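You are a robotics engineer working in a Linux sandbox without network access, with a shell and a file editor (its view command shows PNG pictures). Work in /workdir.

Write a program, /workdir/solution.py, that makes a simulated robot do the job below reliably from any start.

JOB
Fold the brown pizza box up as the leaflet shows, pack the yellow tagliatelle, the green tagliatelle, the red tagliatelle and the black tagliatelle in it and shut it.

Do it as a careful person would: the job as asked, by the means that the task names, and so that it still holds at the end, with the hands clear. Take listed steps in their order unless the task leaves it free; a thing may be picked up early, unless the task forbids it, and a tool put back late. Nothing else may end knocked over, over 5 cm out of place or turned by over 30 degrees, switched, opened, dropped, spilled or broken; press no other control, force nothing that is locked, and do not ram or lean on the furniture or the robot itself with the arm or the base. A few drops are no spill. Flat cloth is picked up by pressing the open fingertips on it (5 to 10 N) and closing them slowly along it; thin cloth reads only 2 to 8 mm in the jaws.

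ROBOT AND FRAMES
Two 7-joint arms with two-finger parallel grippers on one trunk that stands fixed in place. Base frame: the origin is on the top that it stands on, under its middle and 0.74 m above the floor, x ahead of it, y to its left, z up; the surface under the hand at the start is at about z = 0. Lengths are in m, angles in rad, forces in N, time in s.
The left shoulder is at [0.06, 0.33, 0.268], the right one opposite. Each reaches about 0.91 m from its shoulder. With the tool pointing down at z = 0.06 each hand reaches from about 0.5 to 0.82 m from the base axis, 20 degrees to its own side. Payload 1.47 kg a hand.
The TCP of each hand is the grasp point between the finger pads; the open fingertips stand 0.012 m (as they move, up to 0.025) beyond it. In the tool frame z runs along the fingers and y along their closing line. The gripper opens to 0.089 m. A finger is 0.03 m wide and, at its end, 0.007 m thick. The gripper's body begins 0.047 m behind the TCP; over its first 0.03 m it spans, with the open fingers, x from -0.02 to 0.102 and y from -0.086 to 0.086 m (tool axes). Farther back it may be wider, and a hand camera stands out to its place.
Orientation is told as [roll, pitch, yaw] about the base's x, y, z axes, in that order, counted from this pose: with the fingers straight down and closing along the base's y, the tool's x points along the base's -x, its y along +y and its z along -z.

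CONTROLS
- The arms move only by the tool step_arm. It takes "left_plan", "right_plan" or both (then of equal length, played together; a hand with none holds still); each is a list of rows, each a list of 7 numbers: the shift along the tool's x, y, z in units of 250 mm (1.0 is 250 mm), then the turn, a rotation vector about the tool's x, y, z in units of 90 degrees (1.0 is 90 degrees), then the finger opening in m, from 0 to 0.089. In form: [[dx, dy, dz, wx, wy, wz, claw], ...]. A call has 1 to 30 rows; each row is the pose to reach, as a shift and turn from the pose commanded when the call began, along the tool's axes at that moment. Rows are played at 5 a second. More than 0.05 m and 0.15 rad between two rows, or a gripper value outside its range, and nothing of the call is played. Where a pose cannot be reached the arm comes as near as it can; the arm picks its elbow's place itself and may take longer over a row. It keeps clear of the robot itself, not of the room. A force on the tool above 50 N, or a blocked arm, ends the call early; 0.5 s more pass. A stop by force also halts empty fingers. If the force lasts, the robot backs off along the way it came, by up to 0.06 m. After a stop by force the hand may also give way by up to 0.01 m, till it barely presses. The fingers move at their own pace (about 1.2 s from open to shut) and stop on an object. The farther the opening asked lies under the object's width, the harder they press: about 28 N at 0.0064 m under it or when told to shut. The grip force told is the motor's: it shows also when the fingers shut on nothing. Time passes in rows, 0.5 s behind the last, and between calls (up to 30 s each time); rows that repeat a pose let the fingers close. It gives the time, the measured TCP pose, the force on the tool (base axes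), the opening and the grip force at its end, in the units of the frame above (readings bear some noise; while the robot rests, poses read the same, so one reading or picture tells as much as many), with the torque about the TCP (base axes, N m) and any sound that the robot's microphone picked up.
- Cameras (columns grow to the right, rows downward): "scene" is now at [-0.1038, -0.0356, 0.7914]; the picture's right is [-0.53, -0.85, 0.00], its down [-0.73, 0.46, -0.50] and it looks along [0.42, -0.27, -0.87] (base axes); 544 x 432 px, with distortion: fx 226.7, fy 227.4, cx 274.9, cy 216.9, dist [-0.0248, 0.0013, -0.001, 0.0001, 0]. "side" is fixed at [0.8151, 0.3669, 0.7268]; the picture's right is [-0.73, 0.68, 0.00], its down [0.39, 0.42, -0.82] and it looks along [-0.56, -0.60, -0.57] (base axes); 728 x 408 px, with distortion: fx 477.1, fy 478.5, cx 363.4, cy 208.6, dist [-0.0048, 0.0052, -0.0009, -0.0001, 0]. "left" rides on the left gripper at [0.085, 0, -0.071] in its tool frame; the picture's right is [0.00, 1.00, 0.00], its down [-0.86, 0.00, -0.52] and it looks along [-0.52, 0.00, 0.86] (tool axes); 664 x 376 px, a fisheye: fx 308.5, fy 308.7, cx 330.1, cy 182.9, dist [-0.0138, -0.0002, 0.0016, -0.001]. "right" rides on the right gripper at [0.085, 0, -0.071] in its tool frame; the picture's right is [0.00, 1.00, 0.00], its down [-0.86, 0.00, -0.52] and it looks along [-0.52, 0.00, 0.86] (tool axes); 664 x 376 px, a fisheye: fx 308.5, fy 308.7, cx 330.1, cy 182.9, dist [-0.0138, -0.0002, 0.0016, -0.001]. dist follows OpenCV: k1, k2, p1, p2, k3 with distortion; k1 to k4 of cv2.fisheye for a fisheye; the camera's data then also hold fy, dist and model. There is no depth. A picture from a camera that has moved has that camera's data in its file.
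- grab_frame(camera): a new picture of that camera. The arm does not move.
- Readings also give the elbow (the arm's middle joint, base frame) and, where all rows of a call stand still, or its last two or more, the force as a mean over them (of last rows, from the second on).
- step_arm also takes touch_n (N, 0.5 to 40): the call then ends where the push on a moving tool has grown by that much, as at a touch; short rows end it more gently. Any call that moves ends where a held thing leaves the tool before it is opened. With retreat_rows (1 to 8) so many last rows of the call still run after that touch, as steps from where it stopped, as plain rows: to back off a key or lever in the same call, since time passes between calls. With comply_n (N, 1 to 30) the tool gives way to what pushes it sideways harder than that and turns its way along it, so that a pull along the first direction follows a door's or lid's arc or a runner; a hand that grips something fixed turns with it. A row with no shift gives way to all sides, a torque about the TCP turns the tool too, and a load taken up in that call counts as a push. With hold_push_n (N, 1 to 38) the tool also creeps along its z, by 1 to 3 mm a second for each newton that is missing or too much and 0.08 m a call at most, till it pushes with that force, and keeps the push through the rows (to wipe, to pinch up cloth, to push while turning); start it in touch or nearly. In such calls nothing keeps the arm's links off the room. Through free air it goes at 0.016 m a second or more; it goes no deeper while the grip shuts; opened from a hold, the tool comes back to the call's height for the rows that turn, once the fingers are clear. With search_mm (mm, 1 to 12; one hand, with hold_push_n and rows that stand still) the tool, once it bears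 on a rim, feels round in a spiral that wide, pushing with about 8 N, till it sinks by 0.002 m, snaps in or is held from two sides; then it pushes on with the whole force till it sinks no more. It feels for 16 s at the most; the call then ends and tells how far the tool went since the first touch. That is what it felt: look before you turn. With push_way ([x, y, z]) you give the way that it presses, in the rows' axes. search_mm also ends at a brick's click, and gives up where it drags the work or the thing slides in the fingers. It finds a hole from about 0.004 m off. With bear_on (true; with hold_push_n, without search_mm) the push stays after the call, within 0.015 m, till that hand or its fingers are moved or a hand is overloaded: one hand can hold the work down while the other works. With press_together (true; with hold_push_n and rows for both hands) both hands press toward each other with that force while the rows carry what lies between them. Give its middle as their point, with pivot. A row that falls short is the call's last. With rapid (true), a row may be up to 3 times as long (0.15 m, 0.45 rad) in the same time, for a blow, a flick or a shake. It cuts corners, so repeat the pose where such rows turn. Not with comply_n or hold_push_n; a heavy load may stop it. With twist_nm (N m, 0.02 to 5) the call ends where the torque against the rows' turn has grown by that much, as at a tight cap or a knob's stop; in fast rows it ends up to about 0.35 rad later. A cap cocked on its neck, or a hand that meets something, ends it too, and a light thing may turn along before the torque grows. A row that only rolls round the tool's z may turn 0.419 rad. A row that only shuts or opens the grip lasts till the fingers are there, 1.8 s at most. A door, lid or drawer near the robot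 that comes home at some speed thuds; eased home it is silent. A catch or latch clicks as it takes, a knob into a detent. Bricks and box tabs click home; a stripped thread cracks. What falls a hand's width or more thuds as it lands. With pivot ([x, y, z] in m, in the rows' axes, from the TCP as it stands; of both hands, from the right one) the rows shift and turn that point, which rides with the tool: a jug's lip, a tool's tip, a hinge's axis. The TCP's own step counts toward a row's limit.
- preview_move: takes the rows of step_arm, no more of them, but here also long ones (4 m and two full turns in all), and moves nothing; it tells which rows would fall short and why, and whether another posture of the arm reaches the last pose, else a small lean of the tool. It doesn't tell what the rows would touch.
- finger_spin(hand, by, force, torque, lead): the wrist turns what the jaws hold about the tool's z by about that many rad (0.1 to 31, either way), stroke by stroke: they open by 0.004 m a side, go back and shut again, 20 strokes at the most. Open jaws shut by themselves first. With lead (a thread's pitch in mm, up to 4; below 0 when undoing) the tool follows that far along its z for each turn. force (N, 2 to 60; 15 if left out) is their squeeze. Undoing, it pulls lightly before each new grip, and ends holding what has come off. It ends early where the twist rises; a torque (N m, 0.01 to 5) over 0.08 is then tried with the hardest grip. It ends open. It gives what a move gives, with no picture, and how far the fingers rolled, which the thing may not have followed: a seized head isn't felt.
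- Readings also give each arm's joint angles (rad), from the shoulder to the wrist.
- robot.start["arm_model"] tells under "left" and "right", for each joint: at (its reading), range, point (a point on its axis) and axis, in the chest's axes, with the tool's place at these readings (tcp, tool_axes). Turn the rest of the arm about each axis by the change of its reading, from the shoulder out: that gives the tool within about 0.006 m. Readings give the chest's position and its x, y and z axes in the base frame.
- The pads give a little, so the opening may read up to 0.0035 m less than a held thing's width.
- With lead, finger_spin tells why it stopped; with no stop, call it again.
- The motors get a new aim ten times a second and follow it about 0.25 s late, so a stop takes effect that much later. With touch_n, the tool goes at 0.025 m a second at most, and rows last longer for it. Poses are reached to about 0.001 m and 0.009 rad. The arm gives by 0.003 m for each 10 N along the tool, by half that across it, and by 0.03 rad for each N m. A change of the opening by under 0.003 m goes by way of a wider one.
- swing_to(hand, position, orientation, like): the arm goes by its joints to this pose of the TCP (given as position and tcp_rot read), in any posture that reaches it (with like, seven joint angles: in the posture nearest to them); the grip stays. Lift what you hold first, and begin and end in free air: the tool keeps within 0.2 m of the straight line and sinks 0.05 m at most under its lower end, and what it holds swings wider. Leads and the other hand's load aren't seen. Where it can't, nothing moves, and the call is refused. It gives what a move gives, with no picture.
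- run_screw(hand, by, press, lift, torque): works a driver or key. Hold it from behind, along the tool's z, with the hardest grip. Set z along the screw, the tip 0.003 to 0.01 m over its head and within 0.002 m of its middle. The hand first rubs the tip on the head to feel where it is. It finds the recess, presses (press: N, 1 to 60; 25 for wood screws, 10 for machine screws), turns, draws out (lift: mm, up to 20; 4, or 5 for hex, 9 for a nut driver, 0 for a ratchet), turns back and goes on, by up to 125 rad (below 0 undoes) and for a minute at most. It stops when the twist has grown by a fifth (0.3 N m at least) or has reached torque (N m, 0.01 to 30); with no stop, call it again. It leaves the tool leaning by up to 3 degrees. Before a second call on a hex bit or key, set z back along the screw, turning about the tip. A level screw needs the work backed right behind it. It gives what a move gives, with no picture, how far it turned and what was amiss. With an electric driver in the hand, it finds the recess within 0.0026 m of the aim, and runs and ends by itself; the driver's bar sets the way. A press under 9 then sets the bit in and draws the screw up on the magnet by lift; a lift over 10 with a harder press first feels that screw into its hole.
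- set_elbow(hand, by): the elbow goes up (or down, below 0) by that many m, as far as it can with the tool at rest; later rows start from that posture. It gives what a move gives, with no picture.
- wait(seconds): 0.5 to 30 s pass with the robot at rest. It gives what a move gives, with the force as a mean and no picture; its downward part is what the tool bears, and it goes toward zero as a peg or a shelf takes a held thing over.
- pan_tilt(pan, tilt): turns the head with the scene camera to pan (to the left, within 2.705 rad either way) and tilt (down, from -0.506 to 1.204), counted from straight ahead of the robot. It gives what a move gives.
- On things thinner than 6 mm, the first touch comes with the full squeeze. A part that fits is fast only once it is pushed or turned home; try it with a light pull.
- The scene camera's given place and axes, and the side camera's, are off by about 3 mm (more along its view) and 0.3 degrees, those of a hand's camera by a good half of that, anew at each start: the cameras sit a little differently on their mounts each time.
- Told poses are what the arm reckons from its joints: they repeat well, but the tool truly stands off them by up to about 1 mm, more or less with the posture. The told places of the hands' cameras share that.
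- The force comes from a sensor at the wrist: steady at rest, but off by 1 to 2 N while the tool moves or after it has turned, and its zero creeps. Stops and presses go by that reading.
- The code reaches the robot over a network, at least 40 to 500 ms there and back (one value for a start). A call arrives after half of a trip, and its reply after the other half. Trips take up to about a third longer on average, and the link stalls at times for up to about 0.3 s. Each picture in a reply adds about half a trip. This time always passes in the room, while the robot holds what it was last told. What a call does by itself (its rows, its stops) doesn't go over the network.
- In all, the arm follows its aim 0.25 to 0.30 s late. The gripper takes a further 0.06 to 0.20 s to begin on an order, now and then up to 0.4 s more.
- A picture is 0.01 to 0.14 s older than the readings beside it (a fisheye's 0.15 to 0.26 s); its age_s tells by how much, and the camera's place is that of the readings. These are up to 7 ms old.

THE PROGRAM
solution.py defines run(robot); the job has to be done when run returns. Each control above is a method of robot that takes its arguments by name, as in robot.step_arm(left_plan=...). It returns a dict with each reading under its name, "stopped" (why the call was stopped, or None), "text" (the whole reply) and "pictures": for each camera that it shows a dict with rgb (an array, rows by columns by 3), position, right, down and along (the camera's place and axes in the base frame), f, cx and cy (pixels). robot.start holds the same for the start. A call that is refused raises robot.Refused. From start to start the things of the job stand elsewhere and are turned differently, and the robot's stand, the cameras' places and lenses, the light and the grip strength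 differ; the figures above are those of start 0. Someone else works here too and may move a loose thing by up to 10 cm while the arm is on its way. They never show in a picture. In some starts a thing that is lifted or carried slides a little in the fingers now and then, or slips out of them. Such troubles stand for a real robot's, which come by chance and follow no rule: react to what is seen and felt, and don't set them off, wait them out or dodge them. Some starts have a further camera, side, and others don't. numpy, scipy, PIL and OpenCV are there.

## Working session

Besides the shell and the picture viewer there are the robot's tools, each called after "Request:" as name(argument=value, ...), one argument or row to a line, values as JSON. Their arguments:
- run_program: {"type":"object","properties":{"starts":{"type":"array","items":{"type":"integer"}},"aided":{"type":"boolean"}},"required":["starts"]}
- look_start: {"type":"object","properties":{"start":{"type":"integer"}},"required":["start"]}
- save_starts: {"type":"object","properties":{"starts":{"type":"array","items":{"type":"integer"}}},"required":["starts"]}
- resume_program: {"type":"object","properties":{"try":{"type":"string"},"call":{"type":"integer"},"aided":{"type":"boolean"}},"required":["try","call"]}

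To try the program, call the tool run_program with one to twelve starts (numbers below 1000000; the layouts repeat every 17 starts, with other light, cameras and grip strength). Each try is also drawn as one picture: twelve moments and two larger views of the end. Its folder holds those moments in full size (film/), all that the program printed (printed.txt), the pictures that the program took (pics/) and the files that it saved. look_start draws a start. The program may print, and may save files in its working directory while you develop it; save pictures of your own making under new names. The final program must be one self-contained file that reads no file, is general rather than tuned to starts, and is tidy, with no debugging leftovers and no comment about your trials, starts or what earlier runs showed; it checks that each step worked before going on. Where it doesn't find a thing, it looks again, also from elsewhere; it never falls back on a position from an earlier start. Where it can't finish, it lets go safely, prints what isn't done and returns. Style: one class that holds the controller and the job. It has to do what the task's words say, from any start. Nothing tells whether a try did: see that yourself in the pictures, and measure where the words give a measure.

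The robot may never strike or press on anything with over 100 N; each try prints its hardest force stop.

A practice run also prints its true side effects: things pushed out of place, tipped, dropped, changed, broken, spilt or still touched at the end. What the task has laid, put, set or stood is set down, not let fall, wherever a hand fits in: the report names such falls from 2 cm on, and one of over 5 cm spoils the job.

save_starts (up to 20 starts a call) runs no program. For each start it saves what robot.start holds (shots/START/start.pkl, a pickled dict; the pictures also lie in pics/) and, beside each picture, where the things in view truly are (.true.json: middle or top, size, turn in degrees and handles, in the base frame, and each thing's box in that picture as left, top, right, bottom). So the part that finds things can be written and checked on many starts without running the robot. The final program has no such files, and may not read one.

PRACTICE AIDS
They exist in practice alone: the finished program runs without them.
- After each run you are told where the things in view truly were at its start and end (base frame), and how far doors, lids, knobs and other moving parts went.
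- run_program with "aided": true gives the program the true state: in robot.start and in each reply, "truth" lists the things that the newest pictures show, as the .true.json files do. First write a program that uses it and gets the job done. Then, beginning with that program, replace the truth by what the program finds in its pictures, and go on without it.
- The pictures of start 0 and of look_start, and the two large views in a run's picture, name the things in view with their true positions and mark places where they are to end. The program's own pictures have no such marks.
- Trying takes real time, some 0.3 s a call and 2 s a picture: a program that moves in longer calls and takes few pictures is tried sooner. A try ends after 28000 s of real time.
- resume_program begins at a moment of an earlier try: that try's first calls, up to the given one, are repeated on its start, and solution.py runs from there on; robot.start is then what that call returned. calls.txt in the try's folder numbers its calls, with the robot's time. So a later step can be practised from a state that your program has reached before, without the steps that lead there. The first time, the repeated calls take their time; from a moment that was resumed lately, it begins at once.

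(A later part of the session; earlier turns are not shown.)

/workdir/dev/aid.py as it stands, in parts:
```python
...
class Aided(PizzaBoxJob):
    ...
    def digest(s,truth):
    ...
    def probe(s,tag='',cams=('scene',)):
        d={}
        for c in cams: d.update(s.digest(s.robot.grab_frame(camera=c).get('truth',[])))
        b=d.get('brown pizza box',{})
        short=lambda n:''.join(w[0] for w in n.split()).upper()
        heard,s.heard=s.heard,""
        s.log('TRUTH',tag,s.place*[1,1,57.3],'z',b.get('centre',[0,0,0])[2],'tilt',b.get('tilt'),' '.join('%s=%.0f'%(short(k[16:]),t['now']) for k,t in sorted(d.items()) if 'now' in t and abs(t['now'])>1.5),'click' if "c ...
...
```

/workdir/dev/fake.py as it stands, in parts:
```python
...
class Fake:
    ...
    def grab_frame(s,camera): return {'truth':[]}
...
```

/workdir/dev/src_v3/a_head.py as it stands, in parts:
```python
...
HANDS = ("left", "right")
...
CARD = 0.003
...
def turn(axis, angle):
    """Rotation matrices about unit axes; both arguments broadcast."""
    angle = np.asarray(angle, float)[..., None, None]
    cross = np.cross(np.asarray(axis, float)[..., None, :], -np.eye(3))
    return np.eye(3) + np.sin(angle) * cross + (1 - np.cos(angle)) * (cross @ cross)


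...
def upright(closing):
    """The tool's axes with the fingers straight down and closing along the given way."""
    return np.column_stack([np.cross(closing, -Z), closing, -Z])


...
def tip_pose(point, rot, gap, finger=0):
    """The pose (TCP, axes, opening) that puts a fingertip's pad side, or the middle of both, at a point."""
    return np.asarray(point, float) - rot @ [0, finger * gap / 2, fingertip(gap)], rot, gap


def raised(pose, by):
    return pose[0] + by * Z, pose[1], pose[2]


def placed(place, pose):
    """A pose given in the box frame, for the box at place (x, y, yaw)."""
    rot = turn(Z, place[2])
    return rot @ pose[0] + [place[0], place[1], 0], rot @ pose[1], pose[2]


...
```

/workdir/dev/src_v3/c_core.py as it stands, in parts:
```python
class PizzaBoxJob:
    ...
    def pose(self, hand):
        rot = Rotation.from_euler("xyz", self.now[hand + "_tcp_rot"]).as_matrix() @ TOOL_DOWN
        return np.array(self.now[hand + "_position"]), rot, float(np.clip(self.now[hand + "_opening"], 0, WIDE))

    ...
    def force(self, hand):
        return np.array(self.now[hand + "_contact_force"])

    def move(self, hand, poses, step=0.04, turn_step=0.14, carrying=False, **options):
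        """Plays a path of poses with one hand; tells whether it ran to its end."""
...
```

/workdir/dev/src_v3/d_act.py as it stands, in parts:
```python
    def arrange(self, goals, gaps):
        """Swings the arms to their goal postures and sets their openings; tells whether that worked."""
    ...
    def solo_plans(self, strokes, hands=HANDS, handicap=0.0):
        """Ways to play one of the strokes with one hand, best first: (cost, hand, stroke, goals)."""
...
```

```bash
cd /workdir; cat src/d_act.py
```

```text
    def arrange(self, goals, gaps):
        """Swings the arms to their goal postures and sets their openings; tells whether that worked."""
        for hand, gap in gaps.items():
            if gap < self.aim[hand][2] - 0.003:
                self.grip(hand, gap)
        swings = self.schedule(goals)
        if swings is None or not all(self.swing(hand, q) for hand, q in swings):
            return False
        for hand, gap in gaps.items():
            if gap > self.aim[hand][2] + 0.003:
                self.grip(hand, gap)
        return True

    def solo_plans(self, strokes, hands=HANDS, handicap=0.0):
        """Ways to play one of the strokes with one hand, best first: (cost, hand, stroke, goals)."""
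        plans = []
        for hand in hands:
            for cost, which, q, swept in self.postures(hand, strokes, 6, handicap):
                for rest in self.waiting_postures(OTHER[hand], swept)[:1]:
                    shift = np.abs(rest - self.joints(OTHER[hand])).max()
                    plans.append((cost + 0.15 * shift + 0.2 * (shift > 0), hand, which, {hand: q, OTHER[hand]: rest}))
        return sorted(plans, key=lambda plan: plan[0])

    def duo_plans(self, place, strokes, holds, handicap=0.0):
        """Ways to play a stroke while the other hand holds the box: (cost, hand, stroke, goals, hold)."""
        handicap = np.broadcast_to(handicap, (len(strokes), len(holds)))
        strokes, holds = ([[placed(place, pose) for pose in path] for path in paths] for paths in (strokes, holds))
        plans = []
        for hand in HANDS:
            ways = self.postures(hand, strokes, 24, handicap.min(1))
            props = self.postures(OTHER[hand], holds, 160) if ways else []
            if props:
                gaps = self.pair_gaps(hand, ways, props)
                extra = (handicap - handicap.min(1, keepdims=True))[np.ix_([w[1] for w in ways], [w[1] for w in props])]
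                cost = np.array([way[0] for way in ways])[:, None] + [way[0] for way in props] + crowding(gaps) + extra
                for i, j in enumerate(np.where(gaps > 0, cost, np.inf).argmin(1)):
                    if gaps[i, j] > 0:
                        plans.append((cost[i, j], hand, ways[i][1], {hand: ways[i][2], OTHER[hand]: props[j][2]}, props[j][1]))
        return sorted(plans, key=lambda plan: plan[0])

    # ---- strokes, in the box frame ----

    def hold_strokes(self, points, away_from, height=CARD, leans=(0.0, 0.3), sides=(0.0,)):
        """Ways to press the shut fingertips on one of the points."""
        holds = []
        for point in points:
            point = np.array([*point, height])
            away = unit((point - away_from) * [1, 1, 0])
            for lean, side, yaw in itertools.product(leans, sides, np.arange(6) * np.pi / 3):
                rot = turn(np.cross(Z, away), lean) @ turn(away, side) @ upright(turn(Z, yaw) @ away)
                touch = tip_pose(point + Z * (np.abs(rot[2, :2]) @ [0.013, 0.006]), rot, 0.0)
                hold = [raised(touch, 0.085), touch]
                if self.box_gap(hand_balls(*touch)[2:], HAND_RADII[2:], (0, 0, 0)) > 0.003:
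                    holds.append(hold)
        return holds

    def press(self, hand, hold, push):
        """Presses on the box with the given push (box frame)."""
        touch, wanted = placed(self.place, hold[1]), -turn(Z, self.place[2]) @ push
        self.touch = touch
        self.move(hand, [raised(touch, 0.008)])
        self.move(hand, [raised(touch, push[2] / 7000)], step=0.007)
        for _ in range(4):
            error = self.force(hand) - wanted
            self.log("press", hand, self.force(hand))
            if np.linalg.norm(error) < 0.13 * np.linalg.norm(wanted):
                return True
            p, rot, gap = self.aim[hand]
            self.move(hand, [(p + np.clip(error / 3000, -0.005, 0.005), rot, gap)])
        return self.force(hand)[2] > wanted[2] / 2

    def let_go(self, hand):
        self.move(hand, [raised(self.touch, -0.004), raised(self.touch, 0.002), raised(self.touch, 0.085)])

    def withdraw(self, hand, height=0.09):
        """Takes a hand straight up till its fingertips are at the given height."""
        p, rot, gap = self.aim[hand]
        rise = height - (p + rot[:, 2] * fingertip(gap))[2]
        if rise > 0.002:
            self.move(hand, [raised(self.aim[hand], rise)])

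    def edge_stroke(self, crease, out, face, path):
        """A hand's poses for a path (outward from a crease, up) of the lower edge of one of its faces."""
        kind, sign = face
        if kind == "pad":
            rot, gap, offset = turn(np.cross(out, Z), -0.04) @ upright(sign * out), WIDE, [0, sign * WIDE / 2, 0]
        else:
            rot, gap = turn(np.cross(out, Z), 0.015) @ upright(sign * np.cross(Z, out)), 0.0
            offset = [sign * 0.015, 0, 0]
        return [tip_pose(crease + u * out + z * Z - rot @ offset, rot, gap) for u, z in path]

    def push_path(self, length, start, end):
        """The path of a finger's edge that pushes a flap, raised to the start angle, over to the end angle."""
        path = [(length * np.cos(t) + CARD / 2 * np.sin(t), max(0.003, length * np.sin(t) - 0.017 + 0.004 * t))
                for t in np.radians(np.linspace(start, 80, 5))]
        grip = length - 0.012
        for t in np.radians(np.linspace(92, end, 5)):
            path.append((grip * np.cos(t) + CARD / 2 * np.sin(t), CARD / 2 + grip * np.sin(t) - CARD / 2 * np.cos(t)))
        return path

    def engage(self, strokes, holds, handicap, push):
        """Brings one hand to a stroke's start and presses the box down with the other."""
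        for cost, hand, which, goals, hold in self.duo_plans(self.place, strokes, holds, handicap)[:4]:
            self.log("plan", round(cost, 2), hand, which, holds[hold][1][0])
            if self.arrange(goals, {hand: strokes[which][0][2], OTHER[hand]: 0.0}):
                self.press(OTHER[hand], holds[hold], push)
                return hand, which
        return None, None

    def pry(self, hand, poses, length, way, preload=17):
        """Pushes hard against a flat flap's edge and carries it up by friction."""
        self.move(hand, poses([(length + 0.007, 0.01)]))
        self.move(hand, poses([(length + 0.007, -0.0012)]), step=0.006)
        floor = (self.pose(hand)[0] - poses([(length, 0)])[0][0])[2]
        low = floor - 0.0008
        self.log("floor", round(floor, 4), self.force(hand))
        reach = length - 0.004
        self.move(hand, poses([(length + 0.001, low), (reach, low)]), step=0.006)
        for _ in range(3):
            short = preload - self.force(hand) @ way
            self.log("edge", round(reach - length, 4), self.force(hand), (self.pose(hand)[0] - self.aim[hand][0]) * 1000)
            if short < 5:
                break
            reach -= min(0.005, short / 2800)
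            self.move(hand, poses([(reach, low)]))
        give = (self.pose(hand)[0] - self.aim[hand][0]) @ way
        shift = reach + give - length
        radius = length - give - max(0, preload - self.force(hand) @ way) / 2800
        arc = [(shift + radius * np.cos(t), floor + CARD / 2 * (1 - np.cos(t)) + radius * np.sin(t))
               for t in np.radians([3, 8, 15, 24, 34, 45, 55])]
        self.move(hand, poses(arc))
        self.log("arc", round(shift, 4), self.force(hand), self.force(OTHER[hand]))
        return shift

    def flap_options(self, name):
        """The strokes that may fold a flap, the holds that go with them and what each stroke stands for."""
        parent, crease, out, outline = PANELS[name]
        length, along = ((outline - crease) @ out).max(), np.cross(Z, out)
        path = self.push_path(length, 25, OVERFOLD[name.split()[-1]])
        sketch = [(length + 0.008, 0.09), (length + 0.008, 0), path[2], path[5], path[7], path[-1], (path[-1][0], 0.09)]
        offsets = (-0.03, 0, 0.03) if "wing" in name else (-0.05, -0.025, 0, 0.025, 0.05)
        options = [(crease * [1, 1, 0] + offset * along, out, face) for offset in offsets
                   for face in itertools.product(("pad", "rim"), (1, -1))]
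        strokes = [self.edge_stroke(*option, sketch) for option in options]
        facing = name.replace("left", "r").replace("right", "left").replace("r ", "right ")
        depths = (0.16,) if name == "lid flap" else (0.14, 0.2) if abs(self.folds.get(facing, 0)) < 10 else (0.11, 0.14)
        holds = self.hold_strokes([(crease - depth * out + offset * along)[:2] for depth in depths
                                   for offset in (-0.06, -0.03, 0, 0.03, 0.06)], crease)
        lever = np.array([[(hold[1][0] + hold[1][1][:, 2] * 0.024 - option[0]) @ along for hold in holds] for option in options])
        return strokes, holds, (lever / 0.05) ** 2, options

    def fold_flap(self, name):
        _, crease, out, outline = PANELS[name]
        length = ((outline - crease) @ out).max()
        path = self.push_path(length, 25, OVERFOLD[name.split()[-1]])
        strokes, holds, handicap, options = self.flap_options(name)
        hand, which = self.engage(strokes, holds, handicap, 7 * out - HOLD_FORCE * Z)
        if hand is None:
            return False
        self.log(options[which])
        way, shift = turn(Z, self.place[2]) @ out, 0.0
        place = self.place.copy()

        def poses(points):
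            return [placed(place, pose) for pose in self.edge_stroke(*options[which], [(u + shift, z) for u, z in points])]

        shift = self.pry(hand, poses, length, way)
        around = [((length + 0.006) * np.cos(t), (length + 0.006) * np.sin(t)) for t in np.radians([55, 40, 25])]
        self.move(hand, poses(around + [(length + 0.008, 0.012), (length + 0.004, 0.004)]))
        self.move(hand, poses(path))
        self.log("over", self.force(hand))
        self.now = self.robot.wait(seconds=DWELL)
        self.probe("folded", (hand,))
        self.move(hand, poses([(path[-1][0] + 0.012, 0.06), (path[-1][0] + 0.02, 0.09)]))
        self.let_go(OTHER[hand])
        return True

    def slide(self, goal, walls):
        """Takes the box by one of its standing walls and slides it to another place."""
        strokes = []
        for (point, out), finger in itertools.product(walls, (1, -1)):
            rot = upright(finger * out)
            over, shut = tip_pose([*point, 0.02] + 0.006 * out, rot, 0.05), tip_pose([*point, 0.02] + 0 * out, rot, 0.0)
            strokes.append([placed(self.place, raised(over, 0.07)), placed(self.place, over), placed(self.place, shut),
                            placed((np.array(self.place) + goal) / 2, shut), placed(goal, shut), placed(goal, over),
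                            placed(goal, raised(over, 0.07))])
        for cost, hand, which, goals in self.solo_plans(strokes)[:4]:
            self.log("slide", round(cost, 2), hand, which)
            if self.arrange(goals, {hand: 0.05}):
                stroke = strokes[which]
                self.move(hand, stroke[1:2])
                self.move(hand, [stroke[2]] * 5)
                self.log("pinch", self.now[hand + "_opening"], self.force(hand))
                self.move(hand, stroke[3:5], step=0.02, turn_step=0.08)
                self.grip(hand, 0.05)
                self.move(hand, stroke[5:])
                self.place = np.array(goal)
                return True
        return False

    def ear_stroke(self, name, yaw, angle):
        """A shut hand's sweep that turns an ear inward about its upright crease."""
        side, crease, out, _ = PANELS[name]
        rot, shift = panel_frames((0, 0, 0), self.folds)[side]
        up, inward = rot @ PANELS[side][2], rot @ Z
        foot = rot @ (PANELS[side][1] + crease * Y) + shift + 0.016 * up
        tool = turn(up, yaw) @ np.column_stack([np.cross(out, -up), out, -up])
        poses = []
        for t, clear in [(np.radians(-20), 0.008)] + [(t, 0) for t in np.radians(np.linspace(0, angle, 9))]:
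            along, normal = out * np.cos(t) + inward * np.sin(t), inward * np.cos(t) - out * np.sin(t)
            corner = tool[:, :2] @ (np.tanh(6 * normal @ tool[:, :2]) * [0.015, 0.011])
            poses.append(tip_pose(foot + 0.038 * along - (CARD / 2 + clear) * normal - corner, tool, 0.0))
        last = poses[-1][0] - 0.012 * normal
        return [(poses[0][0] + 0.07 * up, tool, 0.0), *poses, (last + 0.012 * up, tool, 0.0), (last + 0.07 * up, tool, 0.0)]

    def nudge_stroke(self, name, tool):
        """A shut hand's push that sets the side wall upright next to one of its ears."""
        side, crease, _, _ = PANELS[name]
        out = PANELS[side][2]
        rot = upright(unit(tool[:, 1] * [1, 1, 0]))
        corner = np.abs(out @ rot[:, :2]) @ [0.015, 0.007]
        wall = PANELS[side][1] * X + 0.6 * crease * Y + (corner + CARD / 2) * out
        return [tip_pose(wall + u * out + z * Z, rot, 0.0)
                for u, z in [(0.024, 0.08), (0.024, 0.038), (-0.001, 0.038), (0.012, 0.042), (0.012, 0.09)]]

    def fold_ear(self, name, angle, straighten=False):
        strokes = [self.ear_stroke(name, yaw, angle) for yaw in np.arange(8) * np.pi / 4]
        if straighten:
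            strokes = [stroke + self.nudge_stroke(name, stroke[0][1]) for stroke in strokes]
        crease = PANELS[name][1]
        points = [(x, y) for x in (-0.055, 0, 0.055) for y in (-0.06, 0, 0.06) if np.hypot(x - crease[0], y - crease[1]) > 0.15]
        holds = self.hold_strokes(points, crease)
        hand, which = self.engage(strokes, holds, 0.0, -15 * Z)
        if hand is None:
            return False
        stroke = [placed(self.place, pose) for pose in strokes[which]]
        self.move(hand, stroke[1:11], step=0.025)
        self.probe("ear", (hand,))
        self.move(hand, stroke[11:], step=0.025)
        self.let_go(OTHER[hand])
        return True

    def roll_stroke(self, sign, path):
        """A hand's poses for a path of its inner fingertip: outward from the front crease, up, lean, opening."""
        poses = []
        for u, z, lean, gap in path:
            rot = turn(X, np.radians(lean)) @ upright(sign * Y)
            poses.append(tip_pose([0, -0.0965 - u / 1000, z / 1000], rot, gap / 1000, sign))
        return poses

    def straddle(self, front, top, inner, low=43):
        """Where the fingertips stand that hold the front's three creases at these angles (see roll_stroke)."""
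        ways = [np.array([np.cos(t), np.sin(t)]) for t in np.radians(np.cumsum([front, top, inner]))]
        normals = [np.array([way[1], -way[0]]) for way in ways]
        outer = [0, 1.5] + low * ways[0] + 1.5 * normals[0]
        tip = [0, 1.5] + 53.6 * ways[0] + 6.6 * ways[1] + 35 * ways[2] + 1.5 * normals[2]
        lean = np.clip(np.arctan2(tip[1] - outer[1], outer[0] - tip[0]), 0, np.radians(52))
        gap = (outer - tip) @ normals[0] / (normals[0] @ [np.cos(lean), -np.sin(lean)])
        return (*tip, np.degrees(lean), gap)

    def roll_front(self, stop=None):
        crease, length = np.array([0, -0.1534, 0]), 0.0526
        curl = [(122, 25, 0, 0), (118, 4, 0, 0), (106, 16, 5, 0), (95, 42, 12, 0), (77, 63, 22, 0), (46, 79, 38, 25),
                (21, 80, 50, 62), (7, 68, 50, 62), (6, 67, 50, 48), (5, 66, 50, 42)]
        rise = [(8, 68, 50, 55)] + [self.straddle(*state) for state in [(50, 12, 88), (62, 11, 77), (70, 10, 70), (80, 10, 60), (90, 10, 60, 38)]]
        tuck = [self.straddle(*state) for state in [(90, 12, 75, 33), (90, 15, 90, 30), (90, 35, 90, 24), (90, 55, 90, 20), (90, 75, 90, 20)]]
        home = [(-8, 22, 0, 9), (-3.3, 22, 0, 0), (-3.3, 22, 0, 0), (-3.3, 22, 0, 0)]
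        leave = [(-15, 15, 0, 24), (-15, 15, 0, 24), (-15, 90, 0, 24)]
        strokes = [self.edge_stroke(crease, -Y, ("pad", -sign), [(length + 0.008, 0.09), (length + 0.008, 0)])
                   + self.roll_stroke(sign, [curl[4], curl[6], tuck[1], home[-1], leave[-1]]) for sign in (1, -1)]
        holds = self.hold_strokes([(x, 0.072) for x in (-0.02, 0, 0.02)], crease)
        hand, which = self.engage(strokes, holds, 0.0, -7 * Y - HOLD_FORCE * Z)
        if hand is None:
            return False
        sign, place = (1, -1)[which], self.place.copy()

        def poses(points):
            return [placed(place, pose) for pose in self.edge_stroke(crease, -Y, ("pad", -sign), points)]

        def play(path, tag):
            self.move(hand, [placed(place, pose) for pose in self.roll_stroke(sign, path)], step=0.015, turn_step=0.1)
            self.log(tag, self.force(hand), self.now[hand + "_opening"])
            self.probe(tag, (hand,))

        self.pry(hand, poses, length, turn(Z, place[2]) @ -Y)
        self.move(hand, poses([((length + 0.008) * np.cos(t), (length + 0.008) * np.sin(t)) for t in np.radians([55, 40])] + [(length + 0.02, 0.04)]))
        self.move(hand, [placed(place, pose) for pose in self.roll_stroke(sign, [(70, 65, 0, 89), (100, 65, 0, 0), (122, 65, 0, 0)])])
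        play(curl[:8], "curl")
        play(rise, "rise")
        play(tuck[:3], "35")
        play(tuck[3:], "75")
        play(home, "home")
        for z in (20, 18, 15):
            play([(-3.3, z, 0, 0)], "down")
        play(leave, "left")
        self.let_go(OTHER[hand])
        return True

    def drag(self, path):
        """Presses the open fingertips on the box's floor or lid and slides it through the given places."""
        path = np.vstack([self.place, path])
        path[:, 2] = np.unwrap(path[:, 2])
        points = [(0, 0), (0, 0.04)] + [(0, 0.24)] * (abs(self.folds.get("back wall", 0)) < 10)
        strokes = []
        for point, yaw in itertools.product(points, np.arange(8) * np.pi / 4):
            touch = tip_pose([*point, CARD], upright(turn(Z, yaw) @ X), 0.06)
            glide = between([placed(place, touch) for place in path], 0.02, 0.1)
            glide = [placed(path[0], touch)] + glide
            strokes.append((raised(glide[0], 0.085), glide, raised(glide[-1], 0.085)))
        sketches = [[first, *(glide[k] for k in np.linspace(0, len(glide) - 1, 5).round().astype(int)), last]
                    for first, glide, last in strokes]
        for cost, hand, which, goals in self.solo_plans(sketches)[:4]:
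            self.log("drag", round(cost, 2), hand, which)
            if self.arrange(goals, {hand: 0.06}):
                first, glide, last = strokes[which]
                self.move(hand, [raised(glide[0], 0.006)])
                self.move(hand, [raised(glide[0], -0.002)], step=0.005)
                self.log("drag touch", self.force(hand))
                self.move(hand, glide, hold_push_n=10)
                self.log("drag end", self.force(hand), (self.pose(hand)[0] - self.aim[hand][0]) * 1000)
                self.move(hand, [last])
                self.place = path[-1].copy()
                return True
        return False

    def lid_turned(self, pose, angle, share):
        """A pose that pinches a part of the lid, once lid and back wall have risen by the angle."""
        p, rot, gap = pose
        crease, pinch = PANELS["back wall"][1], p + rot[:, 2] * 0.012
        rot = turn(X, angle * share) @ rot
        return crease + turn(X, angle) @ (pinch - crease) - rot[:, 2] * 0.012, rot, gap

    def lift_options(self):
        frames, strokes = panel_frames((0, 0, 0), self.folds), []
        for name, offset, share in [("lid flap", 0.0, 1.0)] + [(side + " lid wing", offset, share) for side in HANDS
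                                                               for offset in (-0.02, 0.02) for share in (0.4, 0.6)]:
            (rot, shift), (_, crease, out, _) = frames[name], PANELS[name]
            up, inward = rot @ out, rot @ Z
            for sign in (1, -1):
                tool = np.column_stack([np.cross(sign * inward, -up), sign * inward, -up])
                shut = tip_pose(rot @ (crease + 0.018 * out + offset * Y) + shift, tool, 0.0)
                arc = [self.lid_turned(shut, t, share) for t in np.radians(np.linspace(0, 89, 13))]
                p, tool, _ = arc[-1]
                strokes.append([(shut[0] + 0.07 * up, shut[1], 0.04), (*shut[:2], 0.04), *arc, (p - 0.05 * tool[:, 2], tool, 0.04)])
        return strokes, self.hold_strokes([(x, -0.0935) for x in (-0.06, 0, 0.06)], 0.05 * Y, WALL_HEIGHT, (0.0, 0.3, 0.6)), 0.0

    def raise_lid(self):
        strokes, holds, handicap = self.lift_options()
        hand, which = self.engage(strokes, holds, handicap, -15 * Z)
        if hand is None:
            return False
        stroke = [placed(self.place, pose) for pose in strokes[which]]
        self.move(hand, stroke[1:2])
        self.move(hand, stroke[2:3] * 4)
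        self.log("pinch", self.now[hand + "_opening"])
        self.move(hand, stroke[3:-1], step=0.025)
        self.log("lifted", self.force(hand), self.force(OTHER[hand]))
        self.probe("lifted", ("scene",))
        self.now = self.robot.wait(seconds=DWELL)
        self.grip(hand, 0.04)
        self.move(hand, stroke[-1:])
        self.let_go(OTHER[hand])
        return True

    def lid_point(self, rise, along):
        """The point on the lid's outside, so far from its hinge, when it stands by rise (degrees) over the box."""
        return PANELS["back wall"][1] + 0.0532 * Z + turn(X, np.radians(180 - rise)) @ [0, along, -CARD / 2]

    def sweep_stroke(self, yaw, side):
        """A shut hand's sweep that takes the leaning lid from behind and brings it over the box."""
        def touching(point, normal, lean):
            rot = turn(X, -lean) @ turn(Y, side) @ upright(turn(Z, yaw) @ X)
            return tip_pose(point + rot[:, :2] @ (np.tanh(6 * normal @ rot[:, :2]) * [0.015, 0.007]), rot, 0.0)

        stroke = []
        for t in np.radians([20, 20, 32, 45, 60, 75, 88]):
            corner, slant = PANELS["back wall"][1] + turn(X, t) @ [0, 0.2365, -CARD / 2], max(0.6 * (0.9 - t), 0)
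            stroke.append(touching(corner + turn(X, -slant) @ [0, 0.012 * (not stroke), -0.022], Y, slant))
        for rise, along in zip(np.linspace(78, 35, 5), np.linspace(0.155, 0.08, 5)):
            stroke.append(touching(self.lid_point(rise, along), turn(X, np.radians(90 - rise)) @ Y, 0.25 * (78 - rise) / 43))
        return [raised(stroke[0], 0.13), *stroke]

    def tuck_stroke(self, sign, tilt):
        """An open hand's poses, one fingertip on the lid, while the other one tucks the flap in."""
        stroke = []
        for rise, along, lean, gap in [(35, 0.166, 9, WIDE), (26, 0.166, 12, WIDE), (17, 0.167, 14, WIDE),
                                       (17, 0.167, 14, 0.052), (17, 0.15, 14, 0.052), (17, 0.134, 14, 0.052),
                                       (13, 0.135, 17, 0.052), (10.5, 0.137, 19, 0.052), (10, 0.145, 10, 0.07),
                                       (8, 0.16, 5, WIDE), (-1.5, 0.16, 5, WIDE)]:
            rot = turn(X, np.radians(lean)) @ upright(sign * Y) @ turn(Y, tilt)
            stroke.append(tip_pose(self.lid_point(rise, along) + 0.015 * np.sign(tilt) * rot[:, 0], rot, gap, sign))
        return [raised(stroke[0], 0.04), *stroke]

    def stop_stroke(self, sign, lean, roll):
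        """An open hand's poses that stand its fingers behind the back wall."""
        rot = turn(X, -lean) @ upright(sign * X) @ turn(X, roll)
        stop = tip_pose([0, 0.0985 + 0.015 * np.cos(lean), 0.032], rot, 0.07)
        back = (stop[0] + 0.025 * Y, rot, 0.07)
        return [raised(back, 0.07), back, stop]

    def take_turn(self, hand, strokes, gap, shared=7):
        """Brings a hand to the start of one of the strokes while the other one stays where it is."""
        other = OTHER[hand]
        strokes = [[placed(self.place, pose) for pose in stroke] for stroke in strokes]
        ways = self.postures(hand, strokes, 30)
        if ways:
            still = self.balls(other, self.joints(other), self.aim[other][2])
            gaps = self.pair_gaps(hand, [(*way[:3], way[3][:shared * len(still)]) for way in ways], [(0, 0, None, still)])[:, 0]
            costs = np.where(gaps > 0, [way[0] for way in ways] + crowding(gaps), np.inf)
            for k in np.argsort(costs)[:4]:
                self.log("turn", hand, costs[k], ways[k][1], gaps[k])
                if costs[k] < np.inf and self.arrange({hand: ways[k][2], other: self.joints(other)}, {hand: gap}):
                    return strokes[ways[k][1]]
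        return None

    def shut_lid(self):
        strokes = [self.sweep_stroke(yaw, side) for yaw in np.arange(8) * np.pi / 4 for side in (-0.5, -0.25, 0, 0.25, 0.5)]
        standing, self.folds = self.folds, {**self.folds, "back wall": 90, "lid": 55}
        holds = self.hold_strokes([(0, -0.0935)], 0.05 * Y, WALL_HEIGHT, (0.15, 0.35, 0.55), (-0.35, 0, 0.35))
        leaning, self.folds = self.folds, standing
        rear, which = self.engage(strokes, holds, 0.0, -12 * Z)
        if rear is None:
            return False
        front, sweep = OTHER[rear], [placed(self.place, pose) for pose in strokes[which]]
        for part in (sweep[1:8], sweep[8:]):
            self.move(rear, part, step=0.02)
            self.probe("sweep", (rear,))
        self.folds = leaning
        self.move(front, [raised(self.touch, 0.004), (self.touch[0] - 0.05 * self.touch[1][:, 2], *self.touch[1:])])
        tuck = self.take_turn(front, [self.tuck_stroke(sign, tilt) for sign in (1, -1) for tilt in np.linspace(-0.5, 0.5, 5)], WIDE, 2)
        if tuck is None:
            return False
        self.move(front, tuck[1:3], step=0.02)
        self.probe("taken", (front,))
        self.move(rear, [(self.aim[rear][0] + turn(Z, self.place[2]) @ [0, 0.08, 0.02], *self.aim[rear][1:])])
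        self.move(front, tuck[3:4], step=0.02)
        self.folds["lid"] = 73
        stop = self.take_turn(rear, [self.stop_stroke(sign, lean, 0) for sign in (1, -1) for lean in (0.2, 0.45, 0.7)], 0.07)
        if stop is None:
            return False
        self.move(rear, stop[1:], step=0.02)
        self.probe("stop", (rear,))
        for pose in tuck[4:]:
            self.move(front, [pose], step=0.008)
            self.log(self.force(front), self.force(rear))
            self.probe("", (front, rear))
        self.move(front, [raised(tuck[-1], 0.08)])
        self.move(rear, stop[1::-1])
        return True

    def nest_grasps(self, foot, tilts):
        """Poses of a hand round a nest that stands at the foot point, and each one's lean."""
        grasps = []
        for yaw, tilt in itertools.product(np.arange(12) * np.pi / 6, tilts):
            rot = upright(turn(Z, yaw) @ X) @ turn(Y, tilt)
            height = 0.005 + 0.015 * abs(np.sin(tilt))
            grasps.append((tip_pose(foot + height * Z + rot[:, 2] * [1, 1, 0] * 0.004, rot, 0.055)[:2], tilt))
        return grasps

    def pick(self, foot):
        grasps = self.nest_grasps(foot, (0, -0.3, 0.3, -0.55, 0.55))
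        strokes = [[(p + 0.09 * Z, rot, 0.078), (p, rot, 0.078)] for (p, rot), _ in grasps]
        for cost, hand, which, goals in self.solo_plans(strokes, handicap=[0.5 * abs(tilt) for _, tilt in grasps])[:4]:
            self.log("pick", round(cost, 2), hand, which, grasps[which][1])
            if self.arrange(goals, {hand: 0.078}):
                break
        else:
            return False
        over, grasp = strokes[which]
        self.move(hand, [grasp], step=0.03)
        self.grip(hand, 0.049)
        self.log("grasp", self.now[hand + "_opening"], self.now[hand + "_grasp_force"], self.force(hand))
        self.move(hand, [(*over[:2], 0.049)], carrying=True)
        return hand, grasps[which][1]

    def put(self, hand, tilt, spot):
        grasps = self.nest_grasps(placed(self.place, (np.array([*spot, CARD]), TOOL_DOWN, 0))[0], (tilt,))
        strokes = [[(p + 0.1 * Z, rot, 0.049), (p, rot, 0.049)] for (p, rot), _ in grasps]
        room = np.array([self.box_gap(hand_balls(*stroke[1][:2], 0.066)[2:], HAND_RADII[2:]) for stroke in strokes])
        for cost, hand, which, goals in self.solo_plans(strokes, (hand,), -60 * np.minimum(room, 0.005))[:4]:
            self.log("put", round(cost, 2), hand, which, room[which])
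            if self.arrange(goals, {}):
                over, down = strokes[which]
                self.move(hand, [raised(down, 0.008)], step=0.03, carrying=True)
                self.move(hand, [down], step=0.005, carrying=True)
                self.log("down", self.force(hand))
                self.grip(hand, 0.064)
                self.move(hand, [(*over[:2], 0.064)])
                return True
        return False
```

```bash
cd /workdir; for f in dev/aid.py dev/fake.py dev/x2.py dev/x3.py dev/x4.py dev/vis.py dev/ov.py dev/mont.py dev/mk.sh dev/last.sh; do echo "### $f"; cat $f; done; ls /tmp/*.py; ls runs | tail -5; ls runs/$(ls runs | tail -1)
```

```text
### dev/aid.py


import time
np.set_printoptions(linewidth=200,suppress=True,precision=3)
class Aided(PizzaBoxJob):
    def __init__(s,robot,leaflet=None):
        if 'arm_model' not in robot.start: robot.start['arm_model']=ARM_MODEL
        s.known={}
        super().__init__(robot)
        if leaflet is not None: s.leaflet=np.array([leaflet[0],leaflet[1],np.radians(leaflet[2])])
        s.digest(robot.start.get('truth',[])); s.t0=time.time()
    def log(s,*a): print('%.0f'%s.now['clock'],*a)
    def digest(s,truth):
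        d={t['name']:t for t in truth}; s.known.update(d)
        if 'leaflet' in d: s.leaflet=np.array([*d['leaflet']['centre'][:2],np.radians(d['leaflet']['yaw'])])
        for k,t in d.items():
            if 'now' in t: s.folds[k[16:]]=t['now']
        if 'brown pizza box' in d:
            b=d['brown pizza box']; o=np.array(b['centre'][:2]); yaw=np.radians(b['yaw'])
            num=0;den=0
            for k,t in d.items():
                if 'pivot' in t:
                    n=k[16:]; R,sh=panel_frames((0,0,0),s.folds)[n]
                    if n in('lid flap','lid','wall top','back wall','front wall'):
                        m=(R@PANELS[n][1]+sh)[:2]; v=np.array(t['pivot'][:2])-o; w=m@m
                        num+=w*wrap(np.arctan2(v[1],v[0])-np.arctan2(m[1],m[0])-yaw); den+=w
            s.place=np.array([*o,yaw+num/(den+0.005)])
        return d
    def probe(s,tag='',cams=('scene',)):
        d={}
        for c in cams: d.update(s.digest(s.robot.grab_frame(camera=c).get('truth',[])))
        b=d.get('brown pizza box',{})
        short=lambda n:''.join(w[0] for w in n.split()).upper()
        heard,s.heard=s.heard,""
        s.log('TRUTH',tag,s.place*[1,1,57.3],'z',b.get('centre',[0,0,0])[2],'tilt',b.get('tilt'),' '.join('%s=%.0f'%(short(k[16:]),t['now']) for k,t in sorted(d.items()) if 'now' in t and abs(t['now'])>1.5),'click' if "click" in heard else '','(%.0fs)'%(time.time()-s.t0))
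    def move(s,hand,poses,*a,**k):
        ok=super().move(hand,poses,*a,**k)
        if not ok: s.log('NOT OK',hand,s.now['stopped'],[l for l in s.now['text'].split('\n') if 'reach' in l])
        return ok
    def dump(s,tag=''):
        import json
        json.dump(dict(q={h:s.joints(h).tolist() for h in HANDS},gap={h:s.aim[h][2] for h in HANDS},place=np.array(s.place).tolist(),folds=s.folds,leaflet=np.array(s.leaflet).tolist(),limit=s.left_limit),open('state_%03d%s.json'%(s.now['clock'],tag),'w'))
    def load(s,f):
        import json
        d=json.load(open(f))
        for h in HANDS: s.robot.set(h,np.array(d['q'][h])); s.robot.state[h+'_opening']=d['gap'][h]
        s.now=dict(s.robot.state); s.aim={h:s.pose(h) for h in HANDS}; s.place=np.array(d['place']); s.folds=d['folds']; s.leaflet=np.array(d['leaflet']); s.left_limit=d['limit']
    def schedule(s,goals):
        r=super().schedule(goals)
        if r is None and not hasattr(s.robot,'set'): s.dump()
        return r
### dev/fake.py
import sys,pickle,json,glob,time
import numpy as np
class Fake:
    class Refused(Exception): pass
    def __init__(s,n,ns):
        s.ns=ns; s.start=pickle.load(open('/workdir/shots/%d/start.pkl'%n,'rb')); tr={}
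        for f in glob.glob('/workdir/shots/%d/pics/*.true.json'%n):
            for t in json.load(open(f))['things']: tr[t['name']]=t
        s.start['truth']=list(tr.values()); s.state=dict(s.start); s.state['truth']=[]; s.arms={h:ns['read_arm'](s.start,h) for h in('left','right')}
    def set(s,h,q):
        p,R=s.ns['forward'](s.arms[h],q)[:2]; s.state[h+'_joint angles']=list(q); s.state[h+'_position']=list(p)
        s.state[h+'_tcp_rot']=list(s.ns['Rotation'].from_matrix(R@s.ns['TOOL_DOWN']).as_euler('xyz'))
    def swing_to(s,hand,position,orientation,like):
        s.state['clock']+=0.9+np.abs(np.array(like)-s.state[hand+'_joint angles']).max()/0.88; s.set(hand,np.array(like)); return dict(s.state)
    def step_arm(s,left_plan=None,right_plan=None,**kw):
        Rot=s.ns['Rotation']
        for h,rows in(('left',left_plan),('right',right_plan)):
            if rows is None: continue
            q=np.array(s.state[h+'_joint angles']); p,R=s.ns['forward'](s.arms[h],q)[:2]
            for r in rows: q=s.ns['follow'](s.arms[h],q,p+R@np.array(r[:3])*0.25,R@Rot.from_rotvec(np.array(r[3:6])*np.pi/2).as_matrix())
            s.set(h,q); s.state[h+'_opening']=rows[-1][6]; s.state['clock']+=0.6+0.2*len(rows); s.state[h+'_contact_force']=[0,0,25]
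        return dict(s.state)
    def wait(s,seconds):
        s.state["clock"]+=seconds; return dict(s.state)
    def grab_frame(s,camera): return {'truth':[]}
if __name__=='__main__':
    ns={}; exec(compile(open('/workdir/solution.py').read(),'/workdir/solution.py','exec'),ns); ns['run'](Fake(int(sys.argv[1]),ns))
### dev/x2.py
def run(robot):
    j=Aided(robot,(0.51,-0.165,-94)); hand='right'
    j.place=np.array([0.296,-0.083,0.143])
    def go(d,tag):
        p,R,_=j.aim[hand]
        j.move(hand,[(p+d,R,0.0)]*2,step=0.02)
        j.log(tag,j.force(hand),j.pose(hand)[0][2],'CLICK' if 'click' in j.now['text'] else ''); j.probe('',(hand,'scene'))
    for k in range(5):
        go(-0.003*Z,'deeper')
        if j.force(hand)[2]>18: break
    j.now=robot.wait(seconds=8)
    go(0.02*Z,'up'); go(0.04*Z,'up'); go(0.12*Z,'up'); j.probe('',('side',))
### dev/x3.py
def run(robot):
    j=Aided(robot,(0.467,-0.085,-88)); h='left'; j.probe('begin')
    R0=j.aim[h][1]; out=-X
    finger=1 if R0[:,1]@out>0 else -1
    def W(pose): return placed(j.place,pose)
    def pad(u,z,roll=-0.04):
        rot=turn(np.cross(out,Z),roll)@upright(finger*out)
        return W(tip_pose(out*(0.1446+u)+Z*z,rot,WIDE,finger))
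    def narrow(u,z,roll=0.0):
        rot=turn(np.cross(out,Z),roll)@upright(np.cross(Z,out)*sg)
        return W(tip_pose(out*(0.1446+u+0.015)+Z*z,rot,0.0))
    def trial(P,F,tag):
        ref=P(0,0)[0]; R=P(0,0)[1]; way=turn(Z,j.place[2])@out
        j.move(h,[P(0.005,0.012)]); j.move(h,[P(0.004,-0.0007)],step=0.005); f0=j.force(h); z0=(j.pose(h)[0]-ref)[2]
        zs=[0,0,0,0,0,0,0,1,2.5,4,6,8,10,12,14,16,18]; us=[2,0,-1,-2,-2,-2,-2]+[-2]*10
        j.move(h,[P(u/1000-0.053*(1-np.cos(np.arcsin(z/53))),z/1000-0.0005) for u,z in zip(us,zs)],hold_push_n=F,push_way=(R.T@-way).tolist())
        at=j.pose(h)[0]-ref
        j.digest(robot.grab_frame(camera=h).get('truth',[]))
        print(tag,F,'%.1f'%j.now['clock'],'f0',f0,'%.1f'%(z0*1000),'F',j.force(h),'H',j.force('right'),'u %.1f z %.1f'%(at@way*1000,at[2]*1000),'ANGLE',j.folds['left side'],j.place*[1,1,57.3])
        j.aim[h]=j.pose(h); p,R,g=j.aim[h]
        j.move(h,[(p+way*0.02,R,g)],step=0.01); j.aim[h]=(*j.pose(h)[:2],g)
        j.digest(robot.grab_frame(camera=h).get('truth',[])); print('   released',j.folds['left side'])
        j.move(h,[P(0.012,0.03),P(-0.02,0.03),P(-0.02,0.002,-0.01),P(-0.02,0.002,-0.01),P(-0.02,0.015)],step=0.02)
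    trial(pad,7,'pad'); trial(pad,5,'pad'); trial(pad,10,'pad')
    sg=-1 if (turn(Z,np.pi/2)@R0)[:,1]@np.cross(Z,out)<0 else 1
    sg=-sg
    j.move(h,[raised(j.aim[h],0.05)]); j.grip(h,0.0); j.move(h,[narrow(0.005,0.06)]); print(j.aim[h][1][:,0],j.joints(h))
    trial(narrow,7,'narrow'); trial(narrow,5,'narrow'); trial(narrow,10,'narrow')
### dev/x4.py
def run(robot):
    j=Aided(robot,(0.51,-0.165,-94)); j.place=np.array([0.298,-0.074,0.136])
    j.folds={k:88 for k in PANELS if 'side' in k or 'ear' in k or 'wing' in k or k in('front wall','wall top','inner wall')}
    j.folds.update({'back wall':31,'lid':5,'lid flap':66})
    j.shut_lid(); j.probe('shut',('scene','side')); j.now=robot.wait(seconds=30); j.probe('shut',('left','right'))
### dev/vis.py
import numpy as np,cv2,json,glob,pickle
def load(f):
    c=json.load(open(f[:-4]+'.json'))
    for k in('position','right','down','along','dist'): c[k]=np.array(c[k],float)
    c['rgb']=cv2.imread(f)[:,:,::-1].copy(); return c
def project(c,P):
    d=np.asarray(P,float)-c['position']; x=d@c['right'];y=d@c['down'];z=d@c['along']; k=c['dist']
    if c['model']=='fisheye':
        r=np.hypot(x,y)+1e-12; t=np.arctan2(r,z); t2=t*t
        s=t*(1+t2*(k[0]+t2*(k[1]+t2*(k[2]+t2*k[3]))))/r
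        u,v=x*s,y*s; ok=t<1.05
    else:
        ok=z>0.02; z=np.where(ok,z,1); x=x/z;y=y/z; r2=x*x+y*y; ok&=r2<3
        g=1+r2*(k[0]+r2*(k[1]+r2*k[4])); u=x*g+2*k[2]*x*y+k[3]*(r2+2*x*x); v=y*g+k[2]*(r2+2*y*y)+2*k[3]*x*y
    u=c['cx']+c['f']*u; v=c['cy']+c['fy']*v
    H,W=c['rgb'].shape[:2]
    return u,v,ok&(u>=0)&(v>=0)&(u<=W-1)&(v<=H-1)
def ortho(c,o,yaw,xr,yr,res,z=0.003):
    # image: columns = box x, rows = -box y
    xs=np.arange(xr[0],xr[1],res); ys=np.arange(yr[1],yr[0],-res); X,Y=np.meshgrid(xs,ys)
    cs,sn=np.cos(yaw),np.sin(yaw)
    P=np.stack([o[0]+cs*X-sn*Y,o[1]+sn*X+cs*Y,X*0+z],-1)
    u,v,ok=project(c,P)
    im=cv2.remap(c['rgb'],u.astype('f4'),v.astype('f4'),cv2.INTER_CUBIC); im[~ok]=0
    return im
def grid(im,xr,yr,res,step=0.02):
    im=im.copy()
    for x in np.arange(np.ceil(xr[0]/step)*step,xr[1],step):
        u=int(round((x-xr[0])/res)); cv2.line(im,(u,0),(u,6),(255,0,0),1); cv2.putText(im,'%d'%round(x*1000),(u-10,16),0,0.33,(255,255,0),1)
        for y in np.arange(np.ceil(yr[0]/step)*step,yr[1],step):
            v=int(round((yr[1]-y)/res)); cv2.circle(im,(u,v),1,(255,0,0),-1)
    for y in np.arange(np.ceil(yr[0]/step)*step,yr[1],step):
        v=int(round((yr[1]-y)/res)); cv2.putText(im,'%d'%round(y*1000),(0,v+4),0,0.33,(255,255,0),1)
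    return im
### dev/ov.py
import sys; sys.path.insert(0,'/workdir/dev')
from vis import *
def line(im,c,a,b,col,s):
    P=np.linspace(a,b,30); u,v,ok=project(c,P)
    for i in range(29):
        if ok[i] and ok[i+1]: cv2.line(im,(int(u[i]*s+s/2),int(v[i]*s+s/2)),(int(u[i+1]*s+s/2),int(v[i+1]*s+s/2)),col,1)
def ray(c,u,v):
    x=(u-c['cx'])/c['f']; y=(v-c['cy'])/c['fy']
    if c['model']=='fisheye':
        r=np.hypot(x,y); t=r; k=c['dist']
        for _ in range(5): t=r/(1+t*t*(k[0]+t*t*(k[1]+t*t*(k[2]+t*t*k[3]))))
        d=np.array([x/r*np.sin(t),y/r*np.sin(t),np.cos(t)])
    else:
        p=cv2.undistortPoints(np.array([[[u,v]]],float),np.array([[c['f'],0,c['cx']],[0,c['fy'],c['cy']],[0,0,1]]),c['dist'])[0,0]; d=np.r_[p,1]; d/=np.linalg.norm(d)
    return d[0]*c['right']+d[1]*c['down']+d[2]*c['along']
def tri(obs):
    A=np.zeros((3,3));b=np.zeros(3)
    for c,u,v in obs:
        d=ray(c,u,v); M=np.eye(3)-np.outer(d,d); A+=M; b+=M@c['position']
    return np.linalg.solve(A,b)
### dev/mont.py
import sys,cv2,numpy as np,glob,os
def mont(files,out,cols=2,scale=1.0,rot=False):
    ims=[]
    for f in files:
        im=cv2.imread(f)
        if rot: im=im[::-1,::-1].copy()
        im=cv2.resize(im,None,fx=scale,fy=scale,interpolation=cv2.INTER_CUBIC if scale>1 else cv2.INTER_AREA)
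        cv2.putText(im,os.path.basename(f)[:-4],(5,16),0,0.55,(0,0,255),2); ims.append(im)
    H=max(i.shape[0] for i in ims);W=max(i.shape[1] for i in ims)
    ims=[cv2.copyMakeBorder(i,0,H-i.shape[0],0,W-i.shape[1],0) for i in ims]
    while len(ims)%cols: ims.append(ims[0]*0)
    cv2.imwrite(out,np.vstack([np.hstack(ims[i:i+cols]) for i in range(0,len(ims),cols)]))
if __name__=='__main__':
    mont(sys.argv[3:],'/workdir/pics/m.png',int(sys.argv[1]),float(sys.argv[2]))
### dev/mk.sh
#!/bin/bash
cd /workdir; cat src/*.py dev/model.py dev/aid.py $1 > solution.py; python -c "import ast;ast.parse(open('solution.py').read())"
### dev/last.sh
#!/bin/bash
cd /workdir; R=$(ls -dt runs/* | head -1); echo $R; date; cat $R/printed.txt; ls $R/pics | grep png | tr '\n' ' '
/tmp/t.py
/tmp/t2.py
/tmp/t3.py
038_start2
039_start2
040_start2
041_start2
042_start2
calls.txt
film
film.png
pics
printed.txt
solution.py
```

View /workdir/start0/pics/000_scene.png

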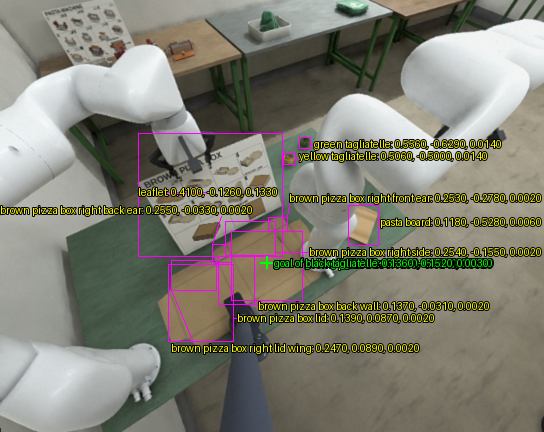

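View /workdir/start0/pics/000_side.png

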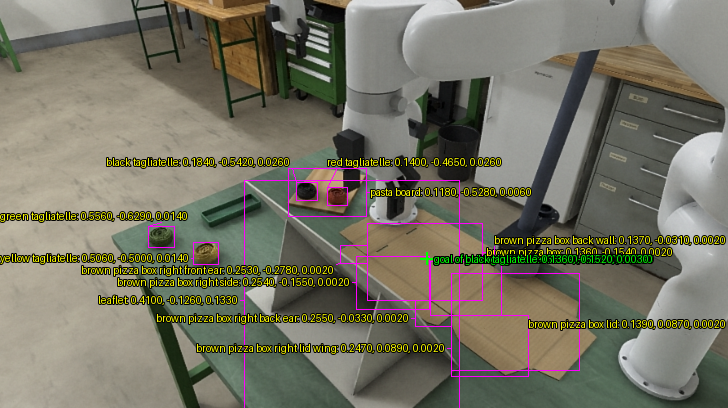

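```bash
cd /workdir; cat > dev/x5.py <<'EOF'
def run(robot):
    j=Aided(robot); j.probe('begin',('scene','left'))
    if j.leaflet is None: j.leaflet=np.array([0.45,-0.12,-1.57])
    def trial(point,gap,force,d,dyaw,tag,hands=HANDS):
        strokes=[]
        goal=j.place+np.array([*d,0.0])
        for yaw in np.arange(8)*np.pi/4:
            t=placed(j.place,tip_pose([*point,CARD],upright(turn(Z,yaw)@X),gap))
            e=(t[0]+[*d,0],turn(Z,dyaw)@t[1],gap)
            strokes.append([raised(t,0.05),t,e,raised(e,0.05)])
        for cost,h,which,goals in j.solo_plans(strokes,hands)[:3]:
            if j.arrange(goals,{h:gap}): break
        s=strokes[which]; before=j.place.copy()
        j.move(h,[raised(s[1],0.005)]); z=-force/5000
        j.move(h,[raised(s[1],z)],step=0.005)
        z-=(force-j.force(h)[2])/4000; j.move(h,[raised(s[1],z)]); f0=j.force(h)
        j.move(h,[raised(s[2],z)],step=0.012,turn_step=0.05); f1=j.force(h); err=(j.pose(h)[0]-j.aim[h][0])*1000
        j.move(h,[s[3]]); j.digest(robot.grab_frame(camera=h).get('truth',[])); j.digest(robot.grab_frame(camera='scene').get('truth',[]))
        print(tag,h,'want',d,round(dyaw*57.3),'got',(j.place-before)*[1,1,57.3],'f0',f0,'f1',f1,'err',err)
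    trial((0,0.06),0.0,12,(0,0.04),0,'shut12')
    trial((0,0.06),0.0,25,(0,0.04),0,'shut25')
    trial((0,0.06),0.0,5,(0,0.04),0,'shut5')
    trial((0,0.06),0.06,10,(0.02,0.0),0,'open x')
    trial((0,0.24),0.0,10,(0.03,0.0),0,'lid x')
    trial((0,0.06),0.08,10,(0,0.0),-0.2,'open turn')
    trial((0,0.12),0.08,10,(0,0.0),0.2,'open turn back wall')
    trial((0,0.12),0.0,10,(0,0.0),-0.2,'shut turn back wall')
    trial((0,0.12),0.08,4,(0,0.0),0.2,'open turn back wall 4')
EOF
dev/mk.sh dev/x5.py; OMP_NUM_THREADS=1 python dev/fake.py 11 | tail -3
```

```text
open turn back wall right want (0, 0.0) 11 got [0. 0. 0.] f0 [ 0  0 25] f1 [ 0  0 25] err [-0. -0. -0.]
shut turn back wall right want (0, 0.0) -11 got [0. 0. 0.] f0 [ 0  0 25] f1 [ 0  0 25] err [ 0. -0. -0.]
open turn back wall 4 right want (0, 0.0) 11 got [0. 0. 0.] f0 [ 0  0 25] f1 [ 0  0 25] err [-0. -0. -0.]
```

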